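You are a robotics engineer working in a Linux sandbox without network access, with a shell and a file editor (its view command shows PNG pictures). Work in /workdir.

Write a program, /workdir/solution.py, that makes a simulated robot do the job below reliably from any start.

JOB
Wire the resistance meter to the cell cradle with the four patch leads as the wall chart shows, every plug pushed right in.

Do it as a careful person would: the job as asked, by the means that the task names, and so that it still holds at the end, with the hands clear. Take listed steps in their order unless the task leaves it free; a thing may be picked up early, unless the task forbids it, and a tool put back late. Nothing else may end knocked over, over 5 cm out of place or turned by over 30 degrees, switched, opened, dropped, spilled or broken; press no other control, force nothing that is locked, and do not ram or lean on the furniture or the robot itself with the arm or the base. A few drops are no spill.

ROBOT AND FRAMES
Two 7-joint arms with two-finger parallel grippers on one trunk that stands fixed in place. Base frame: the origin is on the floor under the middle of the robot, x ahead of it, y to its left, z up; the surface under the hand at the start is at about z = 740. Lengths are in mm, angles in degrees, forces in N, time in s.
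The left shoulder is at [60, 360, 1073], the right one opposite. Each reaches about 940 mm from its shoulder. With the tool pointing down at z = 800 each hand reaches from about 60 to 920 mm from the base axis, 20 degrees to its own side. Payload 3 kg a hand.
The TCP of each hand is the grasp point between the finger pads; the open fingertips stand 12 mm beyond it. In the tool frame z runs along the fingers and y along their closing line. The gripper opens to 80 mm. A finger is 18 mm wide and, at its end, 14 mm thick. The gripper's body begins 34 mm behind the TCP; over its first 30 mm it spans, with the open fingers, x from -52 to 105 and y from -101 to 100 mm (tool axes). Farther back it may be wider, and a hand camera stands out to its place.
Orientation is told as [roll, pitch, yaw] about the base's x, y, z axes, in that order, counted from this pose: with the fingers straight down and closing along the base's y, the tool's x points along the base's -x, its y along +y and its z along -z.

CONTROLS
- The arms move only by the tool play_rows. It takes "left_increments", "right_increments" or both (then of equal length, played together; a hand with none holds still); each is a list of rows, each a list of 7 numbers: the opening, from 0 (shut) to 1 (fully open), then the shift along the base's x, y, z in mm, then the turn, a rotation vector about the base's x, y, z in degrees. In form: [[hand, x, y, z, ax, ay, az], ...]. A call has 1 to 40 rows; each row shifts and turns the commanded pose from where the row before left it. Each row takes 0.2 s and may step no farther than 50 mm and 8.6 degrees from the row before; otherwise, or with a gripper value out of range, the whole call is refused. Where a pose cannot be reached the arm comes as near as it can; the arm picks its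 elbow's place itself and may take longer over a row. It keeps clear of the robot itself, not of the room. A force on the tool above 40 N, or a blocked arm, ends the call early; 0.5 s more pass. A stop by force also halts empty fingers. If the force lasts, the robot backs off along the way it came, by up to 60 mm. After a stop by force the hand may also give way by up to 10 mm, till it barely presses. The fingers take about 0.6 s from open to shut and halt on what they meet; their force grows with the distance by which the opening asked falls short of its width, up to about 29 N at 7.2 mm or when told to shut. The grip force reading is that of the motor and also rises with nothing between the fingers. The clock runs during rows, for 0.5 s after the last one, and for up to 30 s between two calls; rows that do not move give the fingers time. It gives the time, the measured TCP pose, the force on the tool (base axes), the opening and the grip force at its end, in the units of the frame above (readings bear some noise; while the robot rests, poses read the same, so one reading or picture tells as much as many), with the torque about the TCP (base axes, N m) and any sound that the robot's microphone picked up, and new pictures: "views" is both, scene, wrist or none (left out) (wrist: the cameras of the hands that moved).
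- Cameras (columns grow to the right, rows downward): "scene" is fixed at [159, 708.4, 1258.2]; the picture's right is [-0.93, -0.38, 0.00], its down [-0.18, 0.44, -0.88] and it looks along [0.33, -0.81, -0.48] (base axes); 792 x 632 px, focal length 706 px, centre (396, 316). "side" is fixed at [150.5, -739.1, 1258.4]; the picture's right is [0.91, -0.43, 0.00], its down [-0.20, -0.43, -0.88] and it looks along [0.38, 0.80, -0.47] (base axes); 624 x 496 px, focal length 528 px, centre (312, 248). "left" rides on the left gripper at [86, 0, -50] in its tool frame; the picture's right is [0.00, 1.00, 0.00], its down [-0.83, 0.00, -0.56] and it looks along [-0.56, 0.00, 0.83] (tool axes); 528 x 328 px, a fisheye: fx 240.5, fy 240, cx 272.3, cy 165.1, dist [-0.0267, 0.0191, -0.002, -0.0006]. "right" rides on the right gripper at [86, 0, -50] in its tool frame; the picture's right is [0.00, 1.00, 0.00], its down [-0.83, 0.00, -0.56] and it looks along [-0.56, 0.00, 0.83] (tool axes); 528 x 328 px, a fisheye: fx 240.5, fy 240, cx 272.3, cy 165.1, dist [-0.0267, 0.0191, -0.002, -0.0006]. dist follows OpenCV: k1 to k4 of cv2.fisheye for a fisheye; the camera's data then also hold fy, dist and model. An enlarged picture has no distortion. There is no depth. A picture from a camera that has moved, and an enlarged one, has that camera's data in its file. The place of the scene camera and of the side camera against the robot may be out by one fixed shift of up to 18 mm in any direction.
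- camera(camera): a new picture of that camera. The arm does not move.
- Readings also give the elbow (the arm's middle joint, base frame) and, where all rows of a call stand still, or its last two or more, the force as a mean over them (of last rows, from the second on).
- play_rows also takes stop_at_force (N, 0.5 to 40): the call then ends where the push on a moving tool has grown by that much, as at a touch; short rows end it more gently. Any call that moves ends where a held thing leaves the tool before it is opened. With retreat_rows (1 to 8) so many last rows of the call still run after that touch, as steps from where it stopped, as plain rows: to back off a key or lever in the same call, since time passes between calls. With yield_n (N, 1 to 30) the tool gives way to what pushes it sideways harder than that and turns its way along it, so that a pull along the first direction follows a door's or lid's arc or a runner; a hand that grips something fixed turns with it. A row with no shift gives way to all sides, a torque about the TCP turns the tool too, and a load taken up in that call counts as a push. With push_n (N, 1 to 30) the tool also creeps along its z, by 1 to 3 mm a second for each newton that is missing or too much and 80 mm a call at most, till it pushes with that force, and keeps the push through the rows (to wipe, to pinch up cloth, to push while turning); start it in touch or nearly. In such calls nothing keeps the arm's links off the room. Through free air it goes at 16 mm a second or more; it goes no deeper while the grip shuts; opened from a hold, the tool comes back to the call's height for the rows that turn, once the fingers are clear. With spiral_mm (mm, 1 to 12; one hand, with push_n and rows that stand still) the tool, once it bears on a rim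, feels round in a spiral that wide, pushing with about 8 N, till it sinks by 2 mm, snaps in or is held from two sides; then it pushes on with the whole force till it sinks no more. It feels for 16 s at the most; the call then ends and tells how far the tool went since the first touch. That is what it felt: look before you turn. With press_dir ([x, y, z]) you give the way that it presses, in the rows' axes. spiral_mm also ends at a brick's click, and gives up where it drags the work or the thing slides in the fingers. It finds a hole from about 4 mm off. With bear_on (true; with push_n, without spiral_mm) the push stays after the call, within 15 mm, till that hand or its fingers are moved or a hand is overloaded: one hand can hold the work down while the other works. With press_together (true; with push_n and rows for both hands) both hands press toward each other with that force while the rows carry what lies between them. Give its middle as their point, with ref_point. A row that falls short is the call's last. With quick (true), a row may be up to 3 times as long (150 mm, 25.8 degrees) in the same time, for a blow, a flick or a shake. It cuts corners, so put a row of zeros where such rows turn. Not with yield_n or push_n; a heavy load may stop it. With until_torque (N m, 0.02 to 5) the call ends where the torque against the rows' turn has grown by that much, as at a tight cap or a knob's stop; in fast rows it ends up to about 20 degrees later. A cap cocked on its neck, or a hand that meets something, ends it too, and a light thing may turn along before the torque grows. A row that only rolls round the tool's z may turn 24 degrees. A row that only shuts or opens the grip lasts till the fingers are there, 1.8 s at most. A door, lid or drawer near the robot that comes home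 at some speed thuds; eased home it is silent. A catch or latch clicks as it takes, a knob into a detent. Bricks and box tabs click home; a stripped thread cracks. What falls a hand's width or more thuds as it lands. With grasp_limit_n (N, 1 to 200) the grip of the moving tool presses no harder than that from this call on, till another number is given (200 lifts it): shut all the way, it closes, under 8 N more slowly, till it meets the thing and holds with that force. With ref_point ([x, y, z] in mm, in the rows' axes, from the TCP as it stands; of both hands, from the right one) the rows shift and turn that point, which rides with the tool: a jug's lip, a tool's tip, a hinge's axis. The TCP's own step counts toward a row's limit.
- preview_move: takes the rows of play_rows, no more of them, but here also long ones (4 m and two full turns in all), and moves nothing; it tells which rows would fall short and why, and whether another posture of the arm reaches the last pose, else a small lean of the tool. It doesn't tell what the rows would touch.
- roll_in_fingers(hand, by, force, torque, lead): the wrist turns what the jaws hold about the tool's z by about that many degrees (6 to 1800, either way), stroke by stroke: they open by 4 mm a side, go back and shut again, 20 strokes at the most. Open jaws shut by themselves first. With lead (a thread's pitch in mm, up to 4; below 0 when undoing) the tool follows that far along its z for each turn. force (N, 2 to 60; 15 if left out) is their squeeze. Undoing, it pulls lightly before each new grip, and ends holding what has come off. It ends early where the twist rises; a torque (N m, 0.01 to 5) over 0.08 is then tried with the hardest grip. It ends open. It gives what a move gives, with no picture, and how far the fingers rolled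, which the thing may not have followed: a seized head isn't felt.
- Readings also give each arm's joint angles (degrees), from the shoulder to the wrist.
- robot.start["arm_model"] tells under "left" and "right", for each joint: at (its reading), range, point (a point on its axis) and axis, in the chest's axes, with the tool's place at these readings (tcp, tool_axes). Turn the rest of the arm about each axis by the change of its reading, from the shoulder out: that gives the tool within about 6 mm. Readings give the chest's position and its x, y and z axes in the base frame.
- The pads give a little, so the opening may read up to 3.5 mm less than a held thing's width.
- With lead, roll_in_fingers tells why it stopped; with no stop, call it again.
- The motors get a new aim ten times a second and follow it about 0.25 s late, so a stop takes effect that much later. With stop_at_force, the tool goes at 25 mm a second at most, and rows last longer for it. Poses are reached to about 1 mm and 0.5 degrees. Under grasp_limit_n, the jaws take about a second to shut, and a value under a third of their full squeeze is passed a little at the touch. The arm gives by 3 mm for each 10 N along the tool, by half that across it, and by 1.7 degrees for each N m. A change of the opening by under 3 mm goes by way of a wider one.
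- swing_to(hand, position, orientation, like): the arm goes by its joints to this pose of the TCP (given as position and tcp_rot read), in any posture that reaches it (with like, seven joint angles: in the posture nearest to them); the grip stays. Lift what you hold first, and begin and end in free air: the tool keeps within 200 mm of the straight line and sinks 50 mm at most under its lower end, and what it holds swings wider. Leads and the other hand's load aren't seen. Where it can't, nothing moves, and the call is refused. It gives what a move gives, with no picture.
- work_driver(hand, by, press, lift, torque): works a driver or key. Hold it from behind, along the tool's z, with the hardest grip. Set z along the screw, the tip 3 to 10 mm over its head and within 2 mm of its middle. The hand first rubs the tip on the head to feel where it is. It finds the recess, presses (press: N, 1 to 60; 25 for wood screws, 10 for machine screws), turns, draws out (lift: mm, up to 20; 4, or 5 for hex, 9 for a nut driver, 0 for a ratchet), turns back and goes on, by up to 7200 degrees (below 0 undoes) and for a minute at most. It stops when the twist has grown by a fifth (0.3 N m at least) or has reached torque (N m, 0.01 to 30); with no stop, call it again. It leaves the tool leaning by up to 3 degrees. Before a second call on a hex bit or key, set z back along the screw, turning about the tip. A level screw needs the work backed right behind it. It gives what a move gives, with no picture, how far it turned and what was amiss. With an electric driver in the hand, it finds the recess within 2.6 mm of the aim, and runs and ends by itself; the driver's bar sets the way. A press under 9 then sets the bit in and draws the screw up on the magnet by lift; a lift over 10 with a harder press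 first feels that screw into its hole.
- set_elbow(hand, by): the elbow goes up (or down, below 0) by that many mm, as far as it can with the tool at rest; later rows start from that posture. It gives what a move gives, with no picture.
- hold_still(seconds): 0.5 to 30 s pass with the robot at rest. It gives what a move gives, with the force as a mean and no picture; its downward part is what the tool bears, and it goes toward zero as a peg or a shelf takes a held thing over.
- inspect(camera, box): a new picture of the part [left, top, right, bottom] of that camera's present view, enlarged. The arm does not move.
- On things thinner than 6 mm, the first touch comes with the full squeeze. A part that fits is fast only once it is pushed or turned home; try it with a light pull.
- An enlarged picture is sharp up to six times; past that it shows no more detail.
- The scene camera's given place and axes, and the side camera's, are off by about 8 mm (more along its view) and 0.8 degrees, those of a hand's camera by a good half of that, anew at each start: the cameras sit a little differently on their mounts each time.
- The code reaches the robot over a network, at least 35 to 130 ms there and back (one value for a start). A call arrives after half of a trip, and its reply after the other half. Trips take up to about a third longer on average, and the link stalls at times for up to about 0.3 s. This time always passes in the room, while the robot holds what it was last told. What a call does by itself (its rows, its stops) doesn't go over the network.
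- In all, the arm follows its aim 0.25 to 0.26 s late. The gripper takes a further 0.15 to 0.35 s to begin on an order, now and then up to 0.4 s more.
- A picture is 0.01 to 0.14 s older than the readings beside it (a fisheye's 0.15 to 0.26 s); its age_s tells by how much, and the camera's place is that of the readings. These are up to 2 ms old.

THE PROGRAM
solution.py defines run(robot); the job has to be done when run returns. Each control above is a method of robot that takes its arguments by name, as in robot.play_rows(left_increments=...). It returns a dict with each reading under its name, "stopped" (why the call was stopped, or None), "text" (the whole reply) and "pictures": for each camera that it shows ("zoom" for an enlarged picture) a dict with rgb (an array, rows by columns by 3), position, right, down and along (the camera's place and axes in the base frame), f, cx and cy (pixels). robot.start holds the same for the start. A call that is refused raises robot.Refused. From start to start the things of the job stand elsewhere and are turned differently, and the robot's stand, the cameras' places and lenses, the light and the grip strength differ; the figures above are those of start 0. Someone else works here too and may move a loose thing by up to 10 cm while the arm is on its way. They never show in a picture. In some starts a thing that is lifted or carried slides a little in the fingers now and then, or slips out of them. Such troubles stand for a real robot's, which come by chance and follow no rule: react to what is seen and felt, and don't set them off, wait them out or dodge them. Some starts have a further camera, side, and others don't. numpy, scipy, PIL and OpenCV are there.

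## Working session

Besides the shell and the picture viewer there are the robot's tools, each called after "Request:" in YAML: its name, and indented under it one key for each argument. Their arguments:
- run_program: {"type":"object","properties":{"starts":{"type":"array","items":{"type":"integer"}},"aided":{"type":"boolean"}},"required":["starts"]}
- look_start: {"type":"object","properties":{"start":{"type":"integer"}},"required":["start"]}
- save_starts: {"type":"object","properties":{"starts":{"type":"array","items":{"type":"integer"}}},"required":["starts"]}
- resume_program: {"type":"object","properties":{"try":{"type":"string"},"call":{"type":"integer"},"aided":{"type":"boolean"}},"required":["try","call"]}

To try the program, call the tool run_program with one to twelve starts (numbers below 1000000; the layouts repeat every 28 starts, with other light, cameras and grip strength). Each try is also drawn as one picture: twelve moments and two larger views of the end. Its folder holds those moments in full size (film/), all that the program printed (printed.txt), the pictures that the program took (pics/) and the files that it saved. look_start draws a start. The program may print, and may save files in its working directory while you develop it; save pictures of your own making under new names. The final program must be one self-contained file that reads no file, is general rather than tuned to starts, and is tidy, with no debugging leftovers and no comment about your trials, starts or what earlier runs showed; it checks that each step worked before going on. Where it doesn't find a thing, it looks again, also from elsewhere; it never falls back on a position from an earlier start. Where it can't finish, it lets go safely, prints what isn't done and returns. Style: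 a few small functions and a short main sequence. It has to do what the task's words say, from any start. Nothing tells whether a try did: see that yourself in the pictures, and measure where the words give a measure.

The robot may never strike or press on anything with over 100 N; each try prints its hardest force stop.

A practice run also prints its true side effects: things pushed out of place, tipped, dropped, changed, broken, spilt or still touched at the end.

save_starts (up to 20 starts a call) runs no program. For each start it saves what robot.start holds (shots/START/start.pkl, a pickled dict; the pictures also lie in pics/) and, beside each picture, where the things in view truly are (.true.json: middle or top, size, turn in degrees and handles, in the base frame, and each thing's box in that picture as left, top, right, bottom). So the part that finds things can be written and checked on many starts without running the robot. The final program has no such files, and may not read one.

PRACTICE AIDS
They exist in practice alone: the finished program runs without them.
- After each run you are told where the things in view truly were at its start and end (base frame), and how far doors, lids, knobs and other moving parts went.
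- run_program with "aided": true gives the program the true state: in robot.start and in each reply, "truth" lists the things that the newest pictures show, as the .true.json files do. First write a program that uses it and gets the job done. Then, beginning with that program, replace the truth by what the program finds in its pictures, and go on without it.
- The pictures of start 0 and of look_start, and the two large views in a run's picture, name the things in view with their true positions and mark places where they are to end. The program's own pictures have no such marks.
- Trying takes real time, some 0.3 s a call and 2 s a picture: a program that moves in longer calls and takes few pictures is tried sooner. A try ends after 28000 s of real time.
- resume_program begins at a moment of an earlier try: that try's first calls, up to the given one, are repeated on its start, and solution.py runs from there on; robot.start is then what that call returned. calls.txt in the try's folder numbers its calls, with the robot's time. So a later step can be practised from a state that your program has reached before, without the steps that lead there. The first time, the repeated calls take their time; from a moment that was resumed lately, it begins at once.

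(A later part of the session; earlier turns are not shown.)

```bash
cd /workdir/dev && ls && cat build.sh && cat p1_core.py p2_box.py
```

```text
base.py
base2.py
build.sh
cal.py
data.py
e1.py
e2.py
e3.py
e4.py
e5.py
e6.py
e7.py
e8.py
kin.py
lay.py
mont.py
old1
p1_core.py
p2_box.py
p3_see.py
p4_plan.py
p5_act.py
prog.py
rec.py
sv.py
t1.py
t2.py
t3.py
t4.py
t5.py
t6.py
t7.py
t8.py
truth.py
u1.py
x1.py
#!/bin/bash
cd /workdir/dev; cat p1_core.py p2_box.py p3_see.py p4_plan.py p5_act.py > prog.py
if [ "$1" = final ]; then cp prog.py ../solution.py; else cat prog.py $1 rec.py > ../solution.py; fi
python3 -m pyflakes prog.py 2>/dev/null; python3 -c "import ast;ast.parse(open('../solution.py').read())"
"""Wire the resistance meter to the cell cradle with the four patch leads.

Lengths are in mm, angles in degrees, forces in N, all in the base frame.
A hand's pose is (x, y, z, heading, lean): the heading is the way its camera
side faces, and the lean tips the hand back from there.
"""
from copy import copy
from itertools import islice

import cv2
import numpy as np
from scipy.optimize import least_squares
from scipy.sparse import coo_matrix
from scipy.sparse.csgraph import dijkstra
from scipy.spatial.transform import Rotation

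# The wall chart: each lead's socket, counted from the left, on the meter (FORCE+,
# SENSE+, SENSE-, FORCE-; the left hand's box) and on the cradle (A to D; the right hand's).
WIRING = {
    "black": {"left": 3, "right": 0},
    "blue": {"left": 2, "right": 1},
    "yellow": {"left": 1, "right": 2},
    "red": {"left": 0, "right": 3},
}
SIDE = {"left": 1, "right": -1}
OTHER = {"left": "right", "right": "left"}
TABLE = 740.0
UP = np.array([0.0, 0.0, 1.0])


class Trouble(Exception):
    """A step did not work."""


# ---------------------------------------------------------------- geometry

def towards(heading):
    return np.array([np.cos(np.radians(heading)), np.sin(np.radians(heading)), 0.0])


def heading_of(vector):
    return np.degrees(np.arctan2(vector[..., 1], vector[..., 0]))


def wrap(angle, middle=0.0):
    return (angle - middle + 180) % 360 - 180 + middle


def tool_axes(heading, lean, roll=0.0):
    turn = Rotation.from_euler("xyz", [roll, lean, heading - 180], degrees=True)
    return turn.as_matrix() @ np.diag([-1.0, 1.0, -1.0])


def nearer_hand(point):
    return "left" if point[1] > 0 else "right"


def lattice(*spans):
    """All combinations of the given coordinates, one point a row."""
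    return np.stack(np.meshgrid(*spans, indexing="ij"), -1).reshape(-1, len(spans)).astype(float)


class View:
    """An enlarged picture, its camera's place corrected by a mount error."""

    def __init__(self, picture, mount):
        self.picture = picture
        self.rgb = np.asarray(picture["rgb"], np.float32)
        given = np.array([picture[k] for k in ("right", "down", "along")], float).T
        given = Rotation.from_matrix(given).as_matrix()
        self.origin = np.array(picture["position"], float) + given @ mount[:3]
        self.axes = given @ Rotation.from_rotvec(mount[3:], degrees=True).as_matrix()
        self.focal = picture["f"]
        self.middle = np.array([picture["cx"], picture["cy"]], float)

    def pixel(self, points):
        local = (points - self.origin) @ self.axes
        return self.middle + self.focal * local[..., :2] / np.maximum(local[..., 2:], 1.0)

    def on_level(self, pixels, height):
        """Where the rays through these pixels meet a level plane."""
        flat = (np.asarray(pixels, float) - self.middle) / self.focal
        rays = np.concatenate([flat, np.ones_like(flat[..., :1])], -1) @ self.axes.T
        return self.origin + rays * (height - self.origin[2]) / rays[..., 2:]

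    def sample(self, points, image=None):
        """The picture's values at a grid of points, zero outside it."""
        where = self.pixel(points).astype(np.float32)
        return cv2.remap(self.rgb if image is None else image, where, None, cv2.INTER_LINEAR)


class Arm:
    """One arm with its gripper and camera; keeps track of the commanded pose."""

    def __init__(self, robot, name):
        self.robot, self.name = robot, name
        self.side = SIDE[name]
        self.reply = robot.start
        self.opening = 80.0
        self.mount = np.zeros(6)
        self.taken_at = None
        self.take_stock()

    def read(self, key):
        return np.array(self.reply[f"{self.name}_{key}"], float)

    @property
    def pose(self):
        _, lean, yaw = self.read("tcp_rot")
        return np.r_[self.read("position"), wrap(yaw + 180, 60 * self.side), lean]

    def take_stock(self):
        """Go on from the measured pose."""
        self.aim, self.roll = self.pose, self.read("tcp_rot")[0]

    def rows(self, poses, step):
        """The rows that lead through the poses, and the last pose in full."""
        rows, last, axes = [], self.aim, tool_axes(*self.aim[3:], self.roll)
        for pose in poses:
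            pose = np.r_[pose, last[len(pose):]]
            change = pose - last
            count = int(np.ceil(max(np.linalg.norm(change[:3]) / step, np.hypot(*change[3:]) / 8, 1)))
            for between in np.linspace(last, pose, count + 1)[1:]:
                turn = Rotation.from_matrix(tool_axes(*between[3:]) @ axes.T).as_rotvec(degrees=True)
                rows.append([self.opening / 80, *change[:3] / count, *turn])
                axes = tool_axes(*between[3:])
            last = pose
        return [[float(v) for v in row] for row in rows], last

    def move(self, *poses, step=40, rest=2, **options):
        """Go through the poses; true if the last one was reached without a stop."""
        rows, goal = self.rows(poses, step)
        rows += [[self.opening / 80, 0, 0, 0, 0, 0, 0]] * rest
        for first in range(0, len(rows), 40):
            part = {f"{self.name}_increments": rows[first:first + 40]}
            self.reply = self.robot.play_rows(**part, **options)
            if self.reply["stopped"]:
                break
        off = np.linalg.norm(self.pose[:3] - goal[:3])
        askew = np.abs(wrap(self.pose[3:] - goal[3:])).max()
        self.aim, self.roll = goal, 0.0
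        if self.reply["stopped"] or off > 4 or askew > 3:
            self.take_stock()
        return not self.reply["stopped"] and off < 12 and askew < 5

    def shift(self, change, **options):
        return self.move(self.aim[:len(change)] + change, **options)

    def settle(self, pose):
        """Go to a pose and take out what is left of the position's error."""
        reached = self.move(pose, stop_at_force=8)
        for _ in range(2):
            miss = pose[:3] - self.pose[:3]
            if reached and np.linalg.norm(miss) > 1.2:
                reached = self.shift(miss, stop_at_force=8)
        return reached

    def press(self, direction, force, change=(0, 0, 0), **options):
        """Creep along a direction till the tool pushes with this force."""
        self.shift(np.array(change), step=1, push_n=force, press_dir=direction.tolist(), **options)
        self.take_stock()

    def grip(self, opening):
        self.opening = opening
        self.move(self.aim, rest=0)
        return self.read("finger_gap")

    def look(self, box):
        reply = self.robot.inspect(camera=self.name, box=list(box))
        return View(reply["pictures"]["zoom"], self.mount)


# ------------------------------------------------------ meter and cradle

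SOCKET_HEIGHT = TABLE + 45
SOCKET_PLACES = np.array([54.0, 18.0, -18.0, -54.0])
BOX_DEPTH, BOX_HALF_WIDTH = 100.0, 90.0


class Box:
    """The meter or the cradle: the middle of its socket row, and its heading."""

    def __init__(self, name, height, washer_tint):
        self.name, self.top = name, TABLE + height
        self.washer_tint = np.float32(washer_tint)
        self.middle, self.heading = None, 0.0

    def at(self, inward, leftward, height=None):
        """Points given in the box's own axes, from the middle of its face."""
        inward, leftward, z = np.broadcast_arrays(inward, leftward, height or self.middle[2])
        flat = inward[..., None] * towards(self.heading) + leftward[..., None] * towards(self.heading + 90)
        return flat + self.middle * [1, 1, 0] + z[..., None] * UP

    def outline(self, margin=0.0, height=TABLE):
        back, half = BOX_DEPTH + margin, BOX_HALF_WIDTH + margin
        return self.at([-margin, -margin, back, back], [half, -half, -half, half], height)


def whitened(view):
    """The picture in units of the table's colour."""
    high, low = view.rgb.max(-1), view.rgb.min(-1)
    plain = low > 0.68 * high
    plain &= high > 0.7 * np.percentile(high[plain], 95)
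    return view.rgb / np.median(view.rgb[plain], axis=0)


def largest_patch(mask):
    """The pixels (column, row) of a mask's largest connected part."""
    count, labels, stats, _ = cv2.connectedComponentsWithStats(mask.astype(np.uint8))
    if count < 2:
        return np.zeros((0, 2))
    return np.argwhere(labels == 1 + stats[1:, cv2.CC_STAT_AREA].argmax())[:, ::-1]


def spot_cradle(view, cradle):
    """Place the cradle roughly, by the teal cell on its top."""
    red, green, blue = whitened(view).transpose(2, 0, 1)
    patch = largest_patch((green > 1.6 * red) & (green > 0.85 * blue) & (green > 0.35) & (blue > 1.4 * red))
    if len(patch) < 300:
        return False
    points = view.on_level(patch, TABLE + 100)[:, :2]
    centre, size, angle = cv2.minAreaRect(points.astype(np.float32))
    cradle.heading = (angle + (90 if size[0] > size[1] else 0) + 90) % 180 - 90
    cradle.middle = np.r_[centre, SOCKET_HEIGHT] - BOX_DEPTH / 2 * towards(cradle.heading)
    return 60 < max(size) < 85


def spot_meter(view, meter):
    """Place the meter roughly, by the green display on its face."""
    red, green, blue = cv2.blur(whitened(view), (5, 5)).transpose(2, 0, 1)
    patch = largest_patch((green > 1.03 * red) & (green > 1.1 * blue) & (green > 0.1) & (green < 0.7))
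    if len(patch) < 800:
        return False
    meter.middle = view.on_level(patch.mean(0), TABLE + 90) * [1, 1, 0] + [0, -25, SOCKET_HEIGHT]
    return True


def washer_scores(view, box, leftward, reach):
    """How much each place on the face looks like a socket's washer; and the places."""
    down, right = np.mgrid[-reach[1] - 10:reach[1] + 10.1:0.25, -reach[0] - 10:reach[0] + 10.1:0.25]
    points = box.at(0, leftward - right) - down[..., None] * UP
    face = cv2.GaussianBlur(view.sample(points) @ box.washer_tint, (0, 0), 1.5)
    radius = np.hypot(*np.mgrid[-10:10.1:0.25, -10:10.1:0.25])
    washer = np.interp(radius, [4.4, 5.5, 7.8, 8.9], [0, 1, 1, 0]).astype(np.float32)
    counted = ((radius > 4.3) & (radius < 10)).astype(np.float32)
    scores = cv2.matchTemplate(face, washer, cv2.TM_CCOEFF_NORMED, mask=counted)
    return np.where(np.abs(scores) < 1, scores, 0), points[40:-40, 40:-40]


def find_socket(view, box, leftward, reach=4):
    """The pixel of the socket near this place on the face, or None."""
    scores, points = washer_scores(view, box, leftward, (reach, reach))
    if scores.max() < 0.5:
        return None
    weights = np.maximum(scores - 0.9 * scores.max(), 0)
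    return view.pixel(np.tensordot(weights, points, 2) / weights.sum())


def find_sockets(view, box, places):
    """Move the box to where the picture shows these open sockets; their pixels, or None."""
    scores, points = washer_scores(view, box, 0, (90, 35))
    spread = cv2.dilate(scores, np.ones((41, 49), np.uint8)) + 0.1 * scores
    total = sum(np.roll(spread, int(4 * place), axis=1) for place in places)[:, 216:-216]
    row, column = np.unravel_index(total.argmax(), total.shape)
    pixels = []
    for place in places:
        left = column + 216 - int(4 * place)
        near = np.s_[max(row - 20, 0):row + 21, max(left - 24, 0):left + 25]
        if scores[near].max() < 0.5:
            return None
        pixels.append(view.pixel(points[near].reshape(-1, 3)[scores[near].argmax()]))
    sockets = view.on_level(pixels, SOCKET_HEIGHT)
    if len(places) > 2:
        box.heading = heading_of(sockets[0] - sockets[-1]) - 90
    box.middle = box.middle + (sockets - box.at(0, places)).mean(0)
    pixels = [find_socket(view, box, place) for place in places]
    return None if any(pixel is None for pixel in pixels) else np.array(pixels)


def fit_mount(arm, box, sightings):
    """Find the camera's mount error and the box's place from several sightings."""
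    def misses(values):
        box.middle, box.heading = np.r_[values[6:8], SOCKET_HEIGHT], values[8]
        sockets = box.at(0, SOCKET_PLACES)
        seen = [View(view.picture, values[:6]).pixel(sockets) - pixels for view, pixels in sightings]
        return np.r_[np.ravel(seen), values[:3] / 20, values[3:6] / 2]

    fit = least_squares(misses, np.r_[arm.mount, box.middle[:2], box.heading], loss="soft_l1")
    arm.mount = fit.x[:6]
    return np.sqrt(np.mean(misses(fit.x) ** 2))
```

```bash
cd /workdir/dev && cat p3_see.py
```

```text
# -------------------------------------------------------- bench and leads

CHROMA = {"red": (0.63, 0.03), "yellow": (0.18, 0.64), "blue": (-0.16, -0.39)}
PLUG_HEIGHT = TABLE + 6
PIN_LENGTH, PLUG_LENGTH, CABLE_LENGTH = 16.0, 40.0, 460.0
PLUG_SHAPE = ([-40.1, -40.0, -31.0, -28.0, 0.0], [1.9, 2.7, 3.3, 5.9, 5.9])
MAP_CORNER, MAP_SIZE = np.array([100, -700]), (800, 1400)


def paint(chart, corners, value):
    """Fill the hull of some places on a map of the bench, one cell a mm."""
    cells = np.round(np.asarray(corners)[:, :2] - MAP_CORNER)[:, ::-1].astype(np.int32)
    cv2.fillConvexPoly(chart, cv2.convexHull(np.ascontiguousarray(cells)), value)


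def look_up(chart, points):
    cells = np.clip(points[..., :2] - MAP_CORNER, 0, np.subtract(MAP_SIZE, 1)).round().astype(int)
    return chart[cells[..., 0], cells[..., 1]]


class Bench:
    """What is known of the bench: the boxes, the free table top, the plugs set in."""

    def __init__(self):
        self.boxes = {"left": Box("meter", 115, [-1, -1, -1]), "right": Box("cradle", 78, [1, 0, -0.5])}
        self.front, self.left, self.right = 0.0, 700.0, -700.0
        self.plugged = set()

    def learn_edges(self, left_view, right_view):
        """Find the table's front and left edges, and where the pink parts tray begins."""
        white = cv2.blur(whitened(left_view), (3, 3))
        plain = (white.min(-1) > 0.6) & (white.min(-1) > 0.87 * white.max(-1))
        plain = cv2.morphologyEx(plain.astype(np.uint8), cv2.MORPH_CLOSE, np.ones((9, 9)))
        x, y = np.mgrid[150:450, 50:560]
        table = left_view.sample(np.dstack([x, y, np.full(x.shape, TABLE)]), plain) > 0
        self.front = np.median([x[~column, 0].max(initial=150) for column in table.T[:250]])
        self.left = np.median([y[0, 200:][~row].min(initial=560) for row in table[-80:, 200:]])
        red, green, blue = cv2.blur(whitened(right_view), (3, 3)).transpose(2, 0, 1)
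        pink = (red > 1.35 * green) & (blue > 1.08 * green) & (green > 0.2)
        tray = largest_patch(cv2.morphologyEx(pink.astype(np.uint8), cv2.MORPH_OPEN, np.ones((5, 5))))
        if len(tray) > 300:
            self.right = right_view.on_level(tray, TABLE)[:, 1].max() + 4

    def holds(self, points, margin=0.0):
        """Whether points are over the free table top."""
        x, y = points[..., 0], points[..., 1]
        back = self.boxes["left"].middle[0] + BOX_DEPTH - 10
        return (x > self.front + margin) & (x < back) & (y < self.left - margin) & (y > self.right + margin)

    def socket(self, hand, colour):
        """How far to the left of its box's middle a lead's socket is."""
        return SOCKET_PLACES[WIRING[colour][hand]]

    def open_sockets(self, hand):
        return np.array(sorted((self.socket(hand, c) for c in WIRING if (hand, c) not in self.plugged), reverse=True))

    def heights(self, margin, coming=None):
        """A map of how high things stand, with a margin all round; as if the coming lead were in."""
        chart = np.zeros(MAP_SIZE, np.float32)
        paint(chart, lattice([100, 900], [-700, self.right]), TABLE + 58)
        meter, cradle = self.boxes.values()
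        paint(chart, meter.at([98, 98, 125, 125], [130, -380, -380, 130]), TABLE + 25)
        plugged = self.plugged | {(hand, coming) for hand in self.boxes if coming}
        if coming:
            loop = [box.at([0, -260], self.socket(hand, coming)) for hand, box in self.boxes.items()]
            paint(chart, np.concatenate(loop), TABLE + 8)
        for hand, colour in plugged:
            place = self.socket(hand, colour)
            paint(chart, self.boxes[hand].at([0, 0, -45, -45], place + np.array([7, -7, -7, 7])), SOCKET_HEIGHT + 7)
        for box in (meter, cradle):
            paint(chart, box.outline(2), box.top)
        paint(chart, cradle.at([28, 28, 72, 72], [62, -62, -62, 62]), TABLE + 112)
        return cv2.dilate(chart, np.ones((2 * margin + 1,) * 2)) + margin

    def open_top(self, view):
        """The pixels of a view that show the table's top or what lies loose on it."""
        places = view.on_level(np.indices(view.rgb.shape[1::-1]).T, TABLE + 2)
        seen = self.holds(places, 4).astype(np.uint8)
        solids = [np.r_[box.outline(2), box.outline(2, box.top + 1)] for box in self.boxes.values()]
        solids.append(self.boxes["right"].at(*lattice([28, 72], [-62, 62]).T, TABLE + 112))
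        for hand, colour in self.plugged:
            inward, aside, up = lattice([0, -45], [-8, 8], [-8, 8]).T
            solids.append(self.boxes[hand].at(inward, self.socket(hand, colour) + aside) + up[:, None] * UP)
        for solid in solids:
            if ((solid - view.origin) @ view.axes[:, 2]).min() > 5:
                cv2.fillConvexPoly(seen, cv2.convexHull(view.pixel(solid).round().astype(np.int32)), 0)
        return seen


def colour_masks(view):
    """For each lead, how surely each pixel has its colour; below zero on shiny pins."""
    white = whitened(view)
    chroma, light = white[..., :2] - white[..., 1:], white.max(-1)
    per_mm = view.focal / (view.origin[2] - PLUG_HEIGHT)

    def without_streaks(width):
        return cv2.morphologyEx(light, cv2.MORPH_OPEN, np.ones((int(width * per_mm) | 1,) * 2))

    grey = np.abs(chroma).max(-1) < 0.05 + 0.1 * light
    masks = {"black": np.clip((0.42 - without_streaks(3)) / 0.14, 0, 1) * grey * (light < 0.6)}
    for colour, (a, b) in CHROMA.items():
        along, aside = (chroma @ [[a, -b], [b, a]] / (a * a + b * b)).transpose(2, 0, 1)
        masks[colour] = np.clip((along - 0.22) / 0.4, 0, 1) * (np.abs(aside) < 0.45 * along)
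    shine = np.clip((light - without_streaks(7) - 0.1) / 0.25, 0, 1) * (light > 0.55) * (white.min(-1) > 0.7 * light)
    return {colour: np.float32(mask - 0.5 * shine) for colour, mask in masks.items()}


def plug_scores(view, mask, guesses, height=PLUG_HEIGHT, behind=-14):
    """How well a level plug fits the mask at each guess (x, y of the barrel's front, heading)."""
    along, aside = lattice(np.arange(-43.5, -behind), np.arange(-9.5, 10)).T
    inside = np.clip(np.interp(along, *PLUG_SHAPE) - np.abs(aside) + 0.5, 0, 1) * (along < 0)
    pin = (along > 0) & (np.abs(aside) < 2)
    weights = (inside - 0.7 * (1 - inside) * (along < 5) - 3 * pin) / inside.sum()
    turn = np.exp(1j * np.radians(guesses[:, 2:]))
    flat = guesses[:, :1] + 1j * guesses[:, 1:2] + turn * (along + 1j * aside)
    return view.sample(np.dstack([flat.real, flat.imag, np.full(flat.shape, height)]), mask) @ weights


def on_plug(pose, back):
    """The point on a lying plug's axis that far behind the barrel's front."""
    return np.r_[pose[:2], PLUG_HEIGHT] - back * towards(pose[2])


def match_plug(view, mask, guesses):
    """The best plug pose starting from the guesses, and its score."""
    for size in (2.0, 1.0, 1.0, 0.5, 0.25, 0.0):
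        scores = plug_scores(view, mask, guesses)
        best = guesses[scores.argmax()]
        guesses = best + size * lattice([-1, 0, 1], [-1, 0, 1], [-4, -2, 0, 2, 4])
    return best, scores.max()


def find_plugs(view, mask):
    """All plugs in a lead's mask, as (pose, score)."""
    pixel_size = (view.origin[2] - PLUG_HEIGHT) / view.focal
    thick = cv2.GaussianBlur(mask, (0, 0), 3.5 / pixel_size)
    found = []
    for _ in range(5):
        row, column = np.unravel_index(thick.argmax(), thick.shape)
        if thick[row, column] < 0.55:
            break
        cv2.circle(thick, (int(column), int(row)), int(24 / pixel_size), 0, -1)
        spot = view.on_level([column, row], PLUG_HEIGHT)
        guesses = np.array([[*(spot + ahead * towards(heading))[:2], heading]
                            for heading in range(-180, 180, 10) for ahead in range(4, 25, 4)])
        first = match_plug(view, mask, guesses)
        second = match_plug(view, mask, guesses[np.abs(wrap(guesses[:, 2] - first[0][2])) > 120])
        pose, score = max(first, second, key=lambda plug: plug[1])
        if score > 0.55:
            found.append((pose, score))
    return found


def cheapest_way(cost, first, last):
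    """The cells of the cheapest way between two cells of a cost map."""
    number = np.arange(cost.size).reshape(cost.shape)
    pairs = [(number[1:], number[:-1], 1), (number[:, 1:], number[:, :-1], 1),
             (number[1:, 1:], number[:-1, :-1], 1.41), (number[1:, :-1], number[:-1, 1:], 1.41)]
    one, other, length = (np.concatenate([np.broadcast_to(pair[i], pair[0].shape).ravel() for pair in pairs])
                          for i in range(3))
    graph = coo_matrix((length * (cost.flat[one] + cost.flat[other]), (one, other)), (cost.size,) * 2)
    _, before = dijkstra(graph, False, number[tuple(last)], return_predecessors=True)
    way = [number[tuple(first)]]
    while before[way[-1]] >= 0:
        way.append(before[way[-1]])
    return np.column_stack(np.unravel_index(way, cost.shape))


def lengths_along(points):
    return np.r_[0, np.linalg.norm(np.diff(points, axis=0), axis=1).cumsum()][:len(points)]


class Lead:
    """A lead as seen: its loose plugs by the hand they are for, and its cable from left to right."""

    def __init__(self, colour, ends, plugs, cable):
        self.colour, self.ends, self.plugs, self.cable = colour, ends, plugs, cable

    def body(self):
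        """Points along the lead: x, y, the radius and how far it stands above the table."""
        parts = [np.c_[self.cable[:, :2], np.full(len(self.cable), 2.0), self.cable[:, 2] + 2 - TABLE]]
        for pose in self.plugs.values():
            for back in range(-16, 41, 2):
                radius = 6 if 0 <= back <= 28 else 3
                parts.append([[*on_plug(pose, back)[:2], radius, radius + 6]])
        return np.concatenate(parts)


class Sight:
    """The leads as some views show them."""

    def __init__(self, views, bench):
        self.bench, self.views = bench, views
        self.seen = [bench.open_top(view) for view in views]
        self.masks = [colour_masks(view) for view in views]

    def plugs(self, colour):
        """The poses of a lead's loose plugs, the surest first."""
        found = [plug for view, masks, seen in zip(self.views, self.masks, self.seen)
                 for plug in find_plugs(view, masks[colour] * seen)]
        poses = []
        for pose, _ in sorted(found, key=lambda plug: -plug[1]):
            if all(np.linalg.norm(on_plug(pose, 14) - on_plug(other, 14)) > 20 for other in poses):
                poses.append(pose)
        return poses

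    def nearest_view(self, point):
        return int(np.argmin([np.linalg.norm(view.origin - point) for view in self.views]))

    def sticks_out(self, hand, colour):
        """How far a plug in its socket stands from being right in; None if there is none."""
        box, place = self.bench.boxes[hand], self.bench.socket(hand, colour)
        index = self.nearest_view(box.middle)
        outs, asides, turns = lattice(np.arange(-6, 18, 0.5), np.arange(-4, 5), [-5, 0, 5]).T
        guesses = np.c_[box.at(-outs, place + asides)[:, :2], box.heading + turns]
        scores = plug_scores(self.views[index], self.masks[index][colour], guesses, SOCKET_HEIGHT, behind=10)
        return outs[scores.argmax()] if scores.max() > 0.35 else None

    def cable(self, colour, first, last):
        """The course of a cable between two places; where it is hidden it is taken as straight."""
        x, y = np.mgrid[self.bench.front - 40:self.bench.boxes["left"].middle[0] + 110:2, -560:600:2]
        grid = np.dstack([x, y, np.full(x.shape, TABLE + 2)])
        cost, nearest = np.full(x.shape, 3.0), np.full(x.shape, np.inf)
        for view, masks, seen in zip(self.views, self.masks, self.seen):
            own = view.sample(grid, masks[colour])
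            other = view.sample(grid, np.max(list(masks.values()), axis=0))
            distance = np.linalg.norm(grid - view.origin, axis=-1)
            better = (view.sample(grid, seen) > 0) & (distance < nearest)
            cost[better] = np.minimum(np.interp(own, [0.2, 0.8], [30, 1]), np.interp(other, [0.2, 0.8], [30, 5]))[better]
            nearest[better] = distance[better]
        ends = np.clip((np.array([first, last]) - grid[0, 0])[:, :2] / 2, 0, np.subtract(x.shape, 1)).round().astype(int)
        way = grid[tuple(cheapest_way(cost, *ends).T)]
        return cv2.blur(way, (1, 7), borderType=cv2.BORDER_REPLICATE)

    def lead(self, colour):
        """A lead with as many of its loose plugs as are to be seen, and its cable if all are."""
        ends = [hand for hand in SIDE if (hand, colour) not in self.bench.plugged]
        poses = sorted(self.plugs(colour)[:len(ends)], key=lambda pose: -pose[1])
        if len(poses) < len(ends):
            return Lead(colour, ends, {nearer_hand(pose): pose for pose in poses}, np.zeros((0, 3)))
        plugs = dict(zip(ends, poses))
        tails = [on_plug(plugs[hand], PLUG_LENGTH) if hand in plugs
                 else box.at(-PLUG_LENGTH, self.bench.socket(hand, colour)) for hand, box in self.bench.boxes.items()]
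        cable = self.cable(colour, *(self.at_height(tail, TABLE + 2) for tail in tails))
        rises = [np.interp(away, [0, 25] if hand in plugs else [30, 190], [tail[2], TABLE + 2])
                 for hand, tail, away in zip(SIDE, tails, (lengths_along(cable), lengths_along(cable[::-1])[::-1]))]
        return Lead(colour, ends, plugs, np.array([*map(self.at_height, cable, np.max(rises, axis=0))]))

    def at_height(self, point, height):
        """The place at this height that lies on the same line of sight as the point."""
        eye = self.views[self.nearest_view(point)].origin
        return eye + (point - eye) * (height - eye[2]) / (point[2] - eye[2])
```

```bash
cd /workdir/dev && cat p4_plan.py
```

```text
# ---------------------------------------------------------------- planning

LEAN, GRIP_BACK, OPENING = 34.0, 20.0, 20.0
THICK, THIN = (8.5, 12.5), (0.6, 5.0)  # what the opening reads on a barrel, and on a pin or a cable
HAND_BLOCKS = (  # x, y and z spans in the tool's frame
    ((-26, 26), (-102, 102), (-50, -34)), ((-32, 32), (-102, 102), (-105, -50)),
    ((-52, -26), (-45, 45), (-105, -34)), ((26, 106), (-25, 25), (-100, -36)),
    ((-50, 50), (-50, 50), (-220, -105)), ((-10, 10), (-40, 40), (-34, -8)), ((-9, 9), (-25, 25), (-8, 12)),
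)
HAND = np.concatenate([lattice(*(np.linspace(a, b, int(b - a) // 12 + 2) for a, b in block))
                       for block in HAND_BLOCKS])
# The hand's way in laying a hanging lead down: how far from the plug and how high, in lengths of lead.
LAYING = np.array([[0.37, 0.85], [0.6, 0.68], [0.8, 0.45], [0.94, 0.21], [1.01, 0.0]])


def hand_fits(pose, heights):
    points = pose[:3] + HAND @ tool_axes(*pose[3:]).T
    return bool((points[:, 2] > look_up(heights, points)).all())


def above(pose, height):
    return pose + [0, 0, height, 0, 0]


def off_shoulder(pose):
    """The pose, moved ahead if it is too close under a shoulder for the arm to fold."""
    radius = np.clip(230 + 0.9 * (pose[2] - 790), 200, 340)
    ahead = 60 + np.sqrt(max(radius ** 2 - (abs(pose[1]) - 360) ** 2, 0))
    return np.r_[max(pose[0], ahead), pose[1:]]


def in_range(pose, hand):
    side = SIDE[hand]
    return -45 < side * pose[3] < 165 and side * pose[1] > -130 and off_shoulder(pose)[0] < pose[0] + 5


def route(start, goal, bench):
    """Poses that lead from start to the goal or over it, no higher than needed to clear everything."""
    heights = bench.heights(10)
    for level in (TABLE, TABLE + 90, TABLE + 150):
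        first, last = (np.r_[pose[:2], max(pose[2], level), pose[3:]] for pose in (start, goal))
        change = last - first
        count = int(max(np.linalg.norm(change[:3]) / 38, np.hypot(*change[3:]) / 7.8)) + 2
        way = [off_shoulder(pose) for pose in np.linspace(first, last, count)]
        if all(hand_fits(pose, heights) for pose in way[1:]):
            break
    return way


def grasp_pose(point, heading, lean, gap):
    """The pose in which the fingertips end that far above the table."""
    tips = 12 * np.cos(np.radians(lean)) + 9 * abs(np.sin(np.radians(lean)))
    return np.r_[point[:2], TABLE + tips + gap, heading, lean]


def plug_grasp(plug, hand):
    """The grasp from which a lying plug can be pushed into a socket."""
    return grasp_pose(on_plug(plug, GRIP_BACK), wrap(plug[2], 60 * SIDE[hand]), LEAN, 0.7)


def finger_room(pose, others, half_width=OPENING / 2 + 14):
    """How far the fingertips stay from the other leads as they close."""
    offset = others[:, :2] - pose[:2]
    along = np.abs(offset @ towards(pose[3])[:2]) - 9
    across = np.abs(offset @ towards(pose[3] + 90)[:2]) - half_width
    return (np.hypot(np.maximum(along, 0), np.maximum(across, 0)) - others[:, 2]).min(initial=100)


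def hooked_hand(lead, box):
    """The hand on whose side a cable is caught behind a foot of the box, or None."""
    offset = lead.cable - box.middle
    inward, leftward = offset @ towards(box.heading), offset @ towards(box.heading + 90)
    caught = (inward > 7) & (inward < BOX_DEPTH) & (np.abs(np.abs(leftward) - BOX_HALF_WIDTH + 6) < 3)
    if not caught.any():
        return None
    return "left" if leftward[caught][inward[caught].argmax()] > 0 else "right"


class Hold:
    """A way to take hold of a lead, that far along it from the plug that is to be moved."""

    def __init__(self, colour, hand, pose, reading, plug=None, length=0.0, turned=0.0):
        self.colour, self.hand, self.pose, self.reading = colour, hand, pose, reading
        self.plug, self.length, self.turned = plug, length, turned


class Planner:
    """Chooses grasps and places for one lead among the others.

    A step that it offers is the name of a method of Job with its arguments.
    """

    def __init__(self, bench, lead, leads, failed):
        self.bench, self.lead, self.failed = bench, lead, failed
        self.others = np.concatenate([other.body() for other in leads if other is not lead])
        self.tall = self.others[self.others[:, 3] > 6]
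        self.heights = bench.heights(4)

    def usable(self, pose, hand):
        tried = any(np.abs(pose - other)[[0, 1, 3, 4]].max() < 6 for other in self.failed)
        return in_range(pose, hand) and self.bench.holds(pose, 3) and hand_fits(pose, self.heights) and not tried

    def fits(self, end):
        """Whether the hand can get at this plug in the pose for plugging in."""
        return end in self.lead.plugs and self.usable(plug_grasp(self.lead.plugs[end], end), end)

    def grasps(self, point, direction, gap):
        """The poses that close across the lead at a point, as (hand, pose, turn from the direction)."""
        hand = nearer_hand(point)
        turned = 180 * (abs(wrap(direction - 70 * SIDE[hand])) > 90)
        for lean in (15, 0, 30, -15):
            pose = grasp_pose(point, wrap(direction + turned, 60 * SIDE[hand]), lean, gap)
            if self.usable(pose, hand):
                yield hand, pose, turned

    def plug_holds(self, end):
        """Holds on a plug's barrel or its pin; the fingertips stay above cables that lie beside it."""
        plug = self.lead.plugs.get(end)
        for back, reading, high in ((13, THICK, 3.3), (5, THICK, 3.3), (22, THICK, 3.3), (-10, THIN, 2.0)):
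            for hand, pose, turned in self.grasps(on_plug(plug, back), plug[2], 0.7) if plug is not None else ():
                lifted = pose if finger_room(pose, self.others) > 2 else above(pose, high - 0.7)
                yield Hold(self.lead.colour, hand, lifted, reading, plug, back, turned)

    def cable_holds(self, end, shortest, longest):
        cable = self.lead.cable[::SIDE[end]]
        lengths = PLUG_LENGTH + lengths_along(cable)
        for i in range(8, len(cable) - 8, 5):
            if shortest <= lengths[i] < longest and cable[i, 2] < TABLE + 4:
                for hand, pose, turned in self.grasps(cable[i], heading_of(cable[i - 6] - cable[i + 6]), -0.7):
                    if finger_room(pose, self.others) > 2:
                        yield Hold(self.lead.colour, hand, pose, THIN, None, lengths[i], turned)
                    break

    def free_plug_holds(self, end):
        return (hold for hold in self.plug_holds(end)
                if finger_room(hold.pose, self.tall) > 1 and finger_room(hold.pose, self.others, 2) > 0)

    def holds(self, end):
        """The holds by which this plug can be moved, the most direct ones first."""
        yield from self.free_plug_holds(end)
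        yield from self.cable_holds(end, 0, 150)
        for hold in self.free_plug_holds(OTHER[end]):
            if hold.reading == THICK:
                hold.length, hold.turned = CABLE_LENGTH + 2 * PLUG_LENGTH - hold.length, 180 - hold.turned
                yield hold
        yield from self.cable_holds(end, 150, 400)

    def out_of_reach(self, coming=None):
        """The ends whose plugs the hand cannot get at, now or once the coming lead is in."""
        heights = self.bench.heights(4, coming)
        return [end for end in self.lead.ends
                if not any(hand_fits(hold.pose, heights) for hold in self.plug_holds(end))]

    def tail(self, end):
        """Where the cable leaves this end's plug; None if that is not seen."""
        if end in self.lead.plugs:
            return on_plug(self.lead.plugs[end], PLUG_LENGTH)
        if end not in self.lead.ends:
            return self.bench.boxes[end].at(-PLUG_LENGTH - 30, self.bench.socket(end, self.lead.colour))
        return None

    def pull(self, end, points, length):
        """How far the other end is drawn along while a place that far from this plug goes by the points."""
        tail, free = self.tail(OTHER[end]), CABLE_LENGTH + PLUG_LENGTH - length
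        if tail is None or free < 0:
            return 0.0
        return max(np.linalg.norm(np.array(points)[:, :3] - tail, axis=1).max() - 0.9 * free, 0.0)

    def laying(self, end, hold, coming=None):
        """The hand's way that lifts this plug clear and lays it down in a free place, or None."""
        side, bench, length = SIDE[end], self.bench, hold.length
        steps = [(length, 40), (length, 0)]
        if length > 100:
            steps = [(90, min(length + 35, 500)), *(length * LAYING)]
        elif length > PLUG_LENGTH:
            steps = [(length, length + 35), (length, 0)]
        other, exact, choices = self.tail(OTHER[end]), length < PLUG_LENGTH, []
        for spot in lattice(np.arange(bench.front + (25 if exact else 65), bench.boxes[end].middle[0] - 50, 10),
                            side * np.arange(0, 440, 15), side * np.array([100, 90, 78, 55, 30, 10])):
            heading = wrap(spot[2] + hold.turned, 60 * SIDE[hold.hand])
            way = [np.r_[on_plug(spot, back)[:2], hold.pose[2] + up, heading, hold.pose[4]] for back, up in steps]
            grasp, pull = plug_grasp(spot, end), self.pull(end, way, length)
            if not (bench.holds(on_plug(spot, -PIN_LENGTH), 20) and bench.holds(way[-1], 25 if exact else 45)
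                    and in_range(grasp, end) and in_range(way[-1], hold.hand) and SIDE[hold.hand] * way[0][1] > -110
                    and (OTHER[end] in self.lead.ends or pull < 15)):
                continue
            natural = 90 * side if other is None or length > CABLE_LENGTH else heading_of(grasp[:3] - other)
            wants = ((grasp, self.others, 7, 8 if exact else 1), (grasp, self.tall, 10 if exact else 35, 3),
                     (way[-1], self.tall, 15, 3))
            cost = sum(weight * max(room - finger_room(pose, things), 0) for pose, things, room, weight in wants)
            cost += 0.5 * pull + 0.2 * abs(wrap(spot[2] - natural)) + 0.03 * np.linalg.norm(way[-1][:2] - hold.pose[:2])
            choices.append((cost + 0.4 * max(bench.front + (45 if exact else 90) - spot[0], 0), grasp, way))
        later, now = bench.heights(14 if exact else 32, coming), bench.heights(10)
        for _, grasp, way in sorted(choices, key=lambda choice: choice[0]):
            if hand_fits(grasp, later) and hand_fits(way[-1], now):
                return way
        return None

    def shifting(self, end, coming=None):
        """Steps that bring this plug to a free place."""
        for hold in islice(self.holds(end), 30):
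            way = self.laying(end, hold, coming)
            if way:
                yield "shift_plug", hold, way

    def unhooking(self):
        """Steps that free the cable from behind a box's feet."""
        for box in self.bench.boxes.values():
            end = hooked_hand(self.lead, box)
            for step, hold, way in self.shifting(end) if end else ():
                if hold.hand == end and hold.length < 150:
                    yield "unhook", box, hold, way

    def plugging(self):
        """Steps towards plugging this lead in; the end that leaves the other best placed goes first."""
        def upset(end):
            before = self.bench.boxes[end].at(-110, self.bench.socket(end, self.lead.colour))
            return self.pull(end, [before], GRIP_BACK) + 60 * (OTHER[end] in self.lead.ends and not self.fits(OTHER[end]))

        for end in sorted(self.lead.ends, key=upset):
            if self.fits(end):
                plug = self.lead.plugs[end]
                if finger_room(plug_grasp(plug, end), self.others) > 0.5:
                    yield "plug_in", Hold(self.lead.colour, end, plug_grasp(plug, end), THICK, plug)
            yield from self.shifting(end)


def next_steps(bench, leads, failed):
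    """What could be done next, the best first."""
    planners = [Planner(bench, lead, leads, failed) for lead in leads if lead.ends]
    begun = [planner for planner in planners if len(planner.lead.ends) == 1]
    for planner in planners:
        yield from planner.unhooking()
    for planner in begun:
        yield from planner.plugging()
    for planner in planners:
        for end in planner.out_of_reach():
            yield from planner.shifting(end)
    covered = {planner: [(other, end) for other in planners if other is not planner
                         for end in other.out_of_reach(planner.lead.colour)] for planner in planners}
    for planner in sorted(planners, key=lambda planner: len(covered[planner])):
        for other, end in covered[planner]:
            yield from other.shifting(end, planner.lead.colour)
        yield from planner.plugging()
    for planner in begun:
        yield "unplug", OTHER[planner.lead.ends[0]], planner.lead.colour
```

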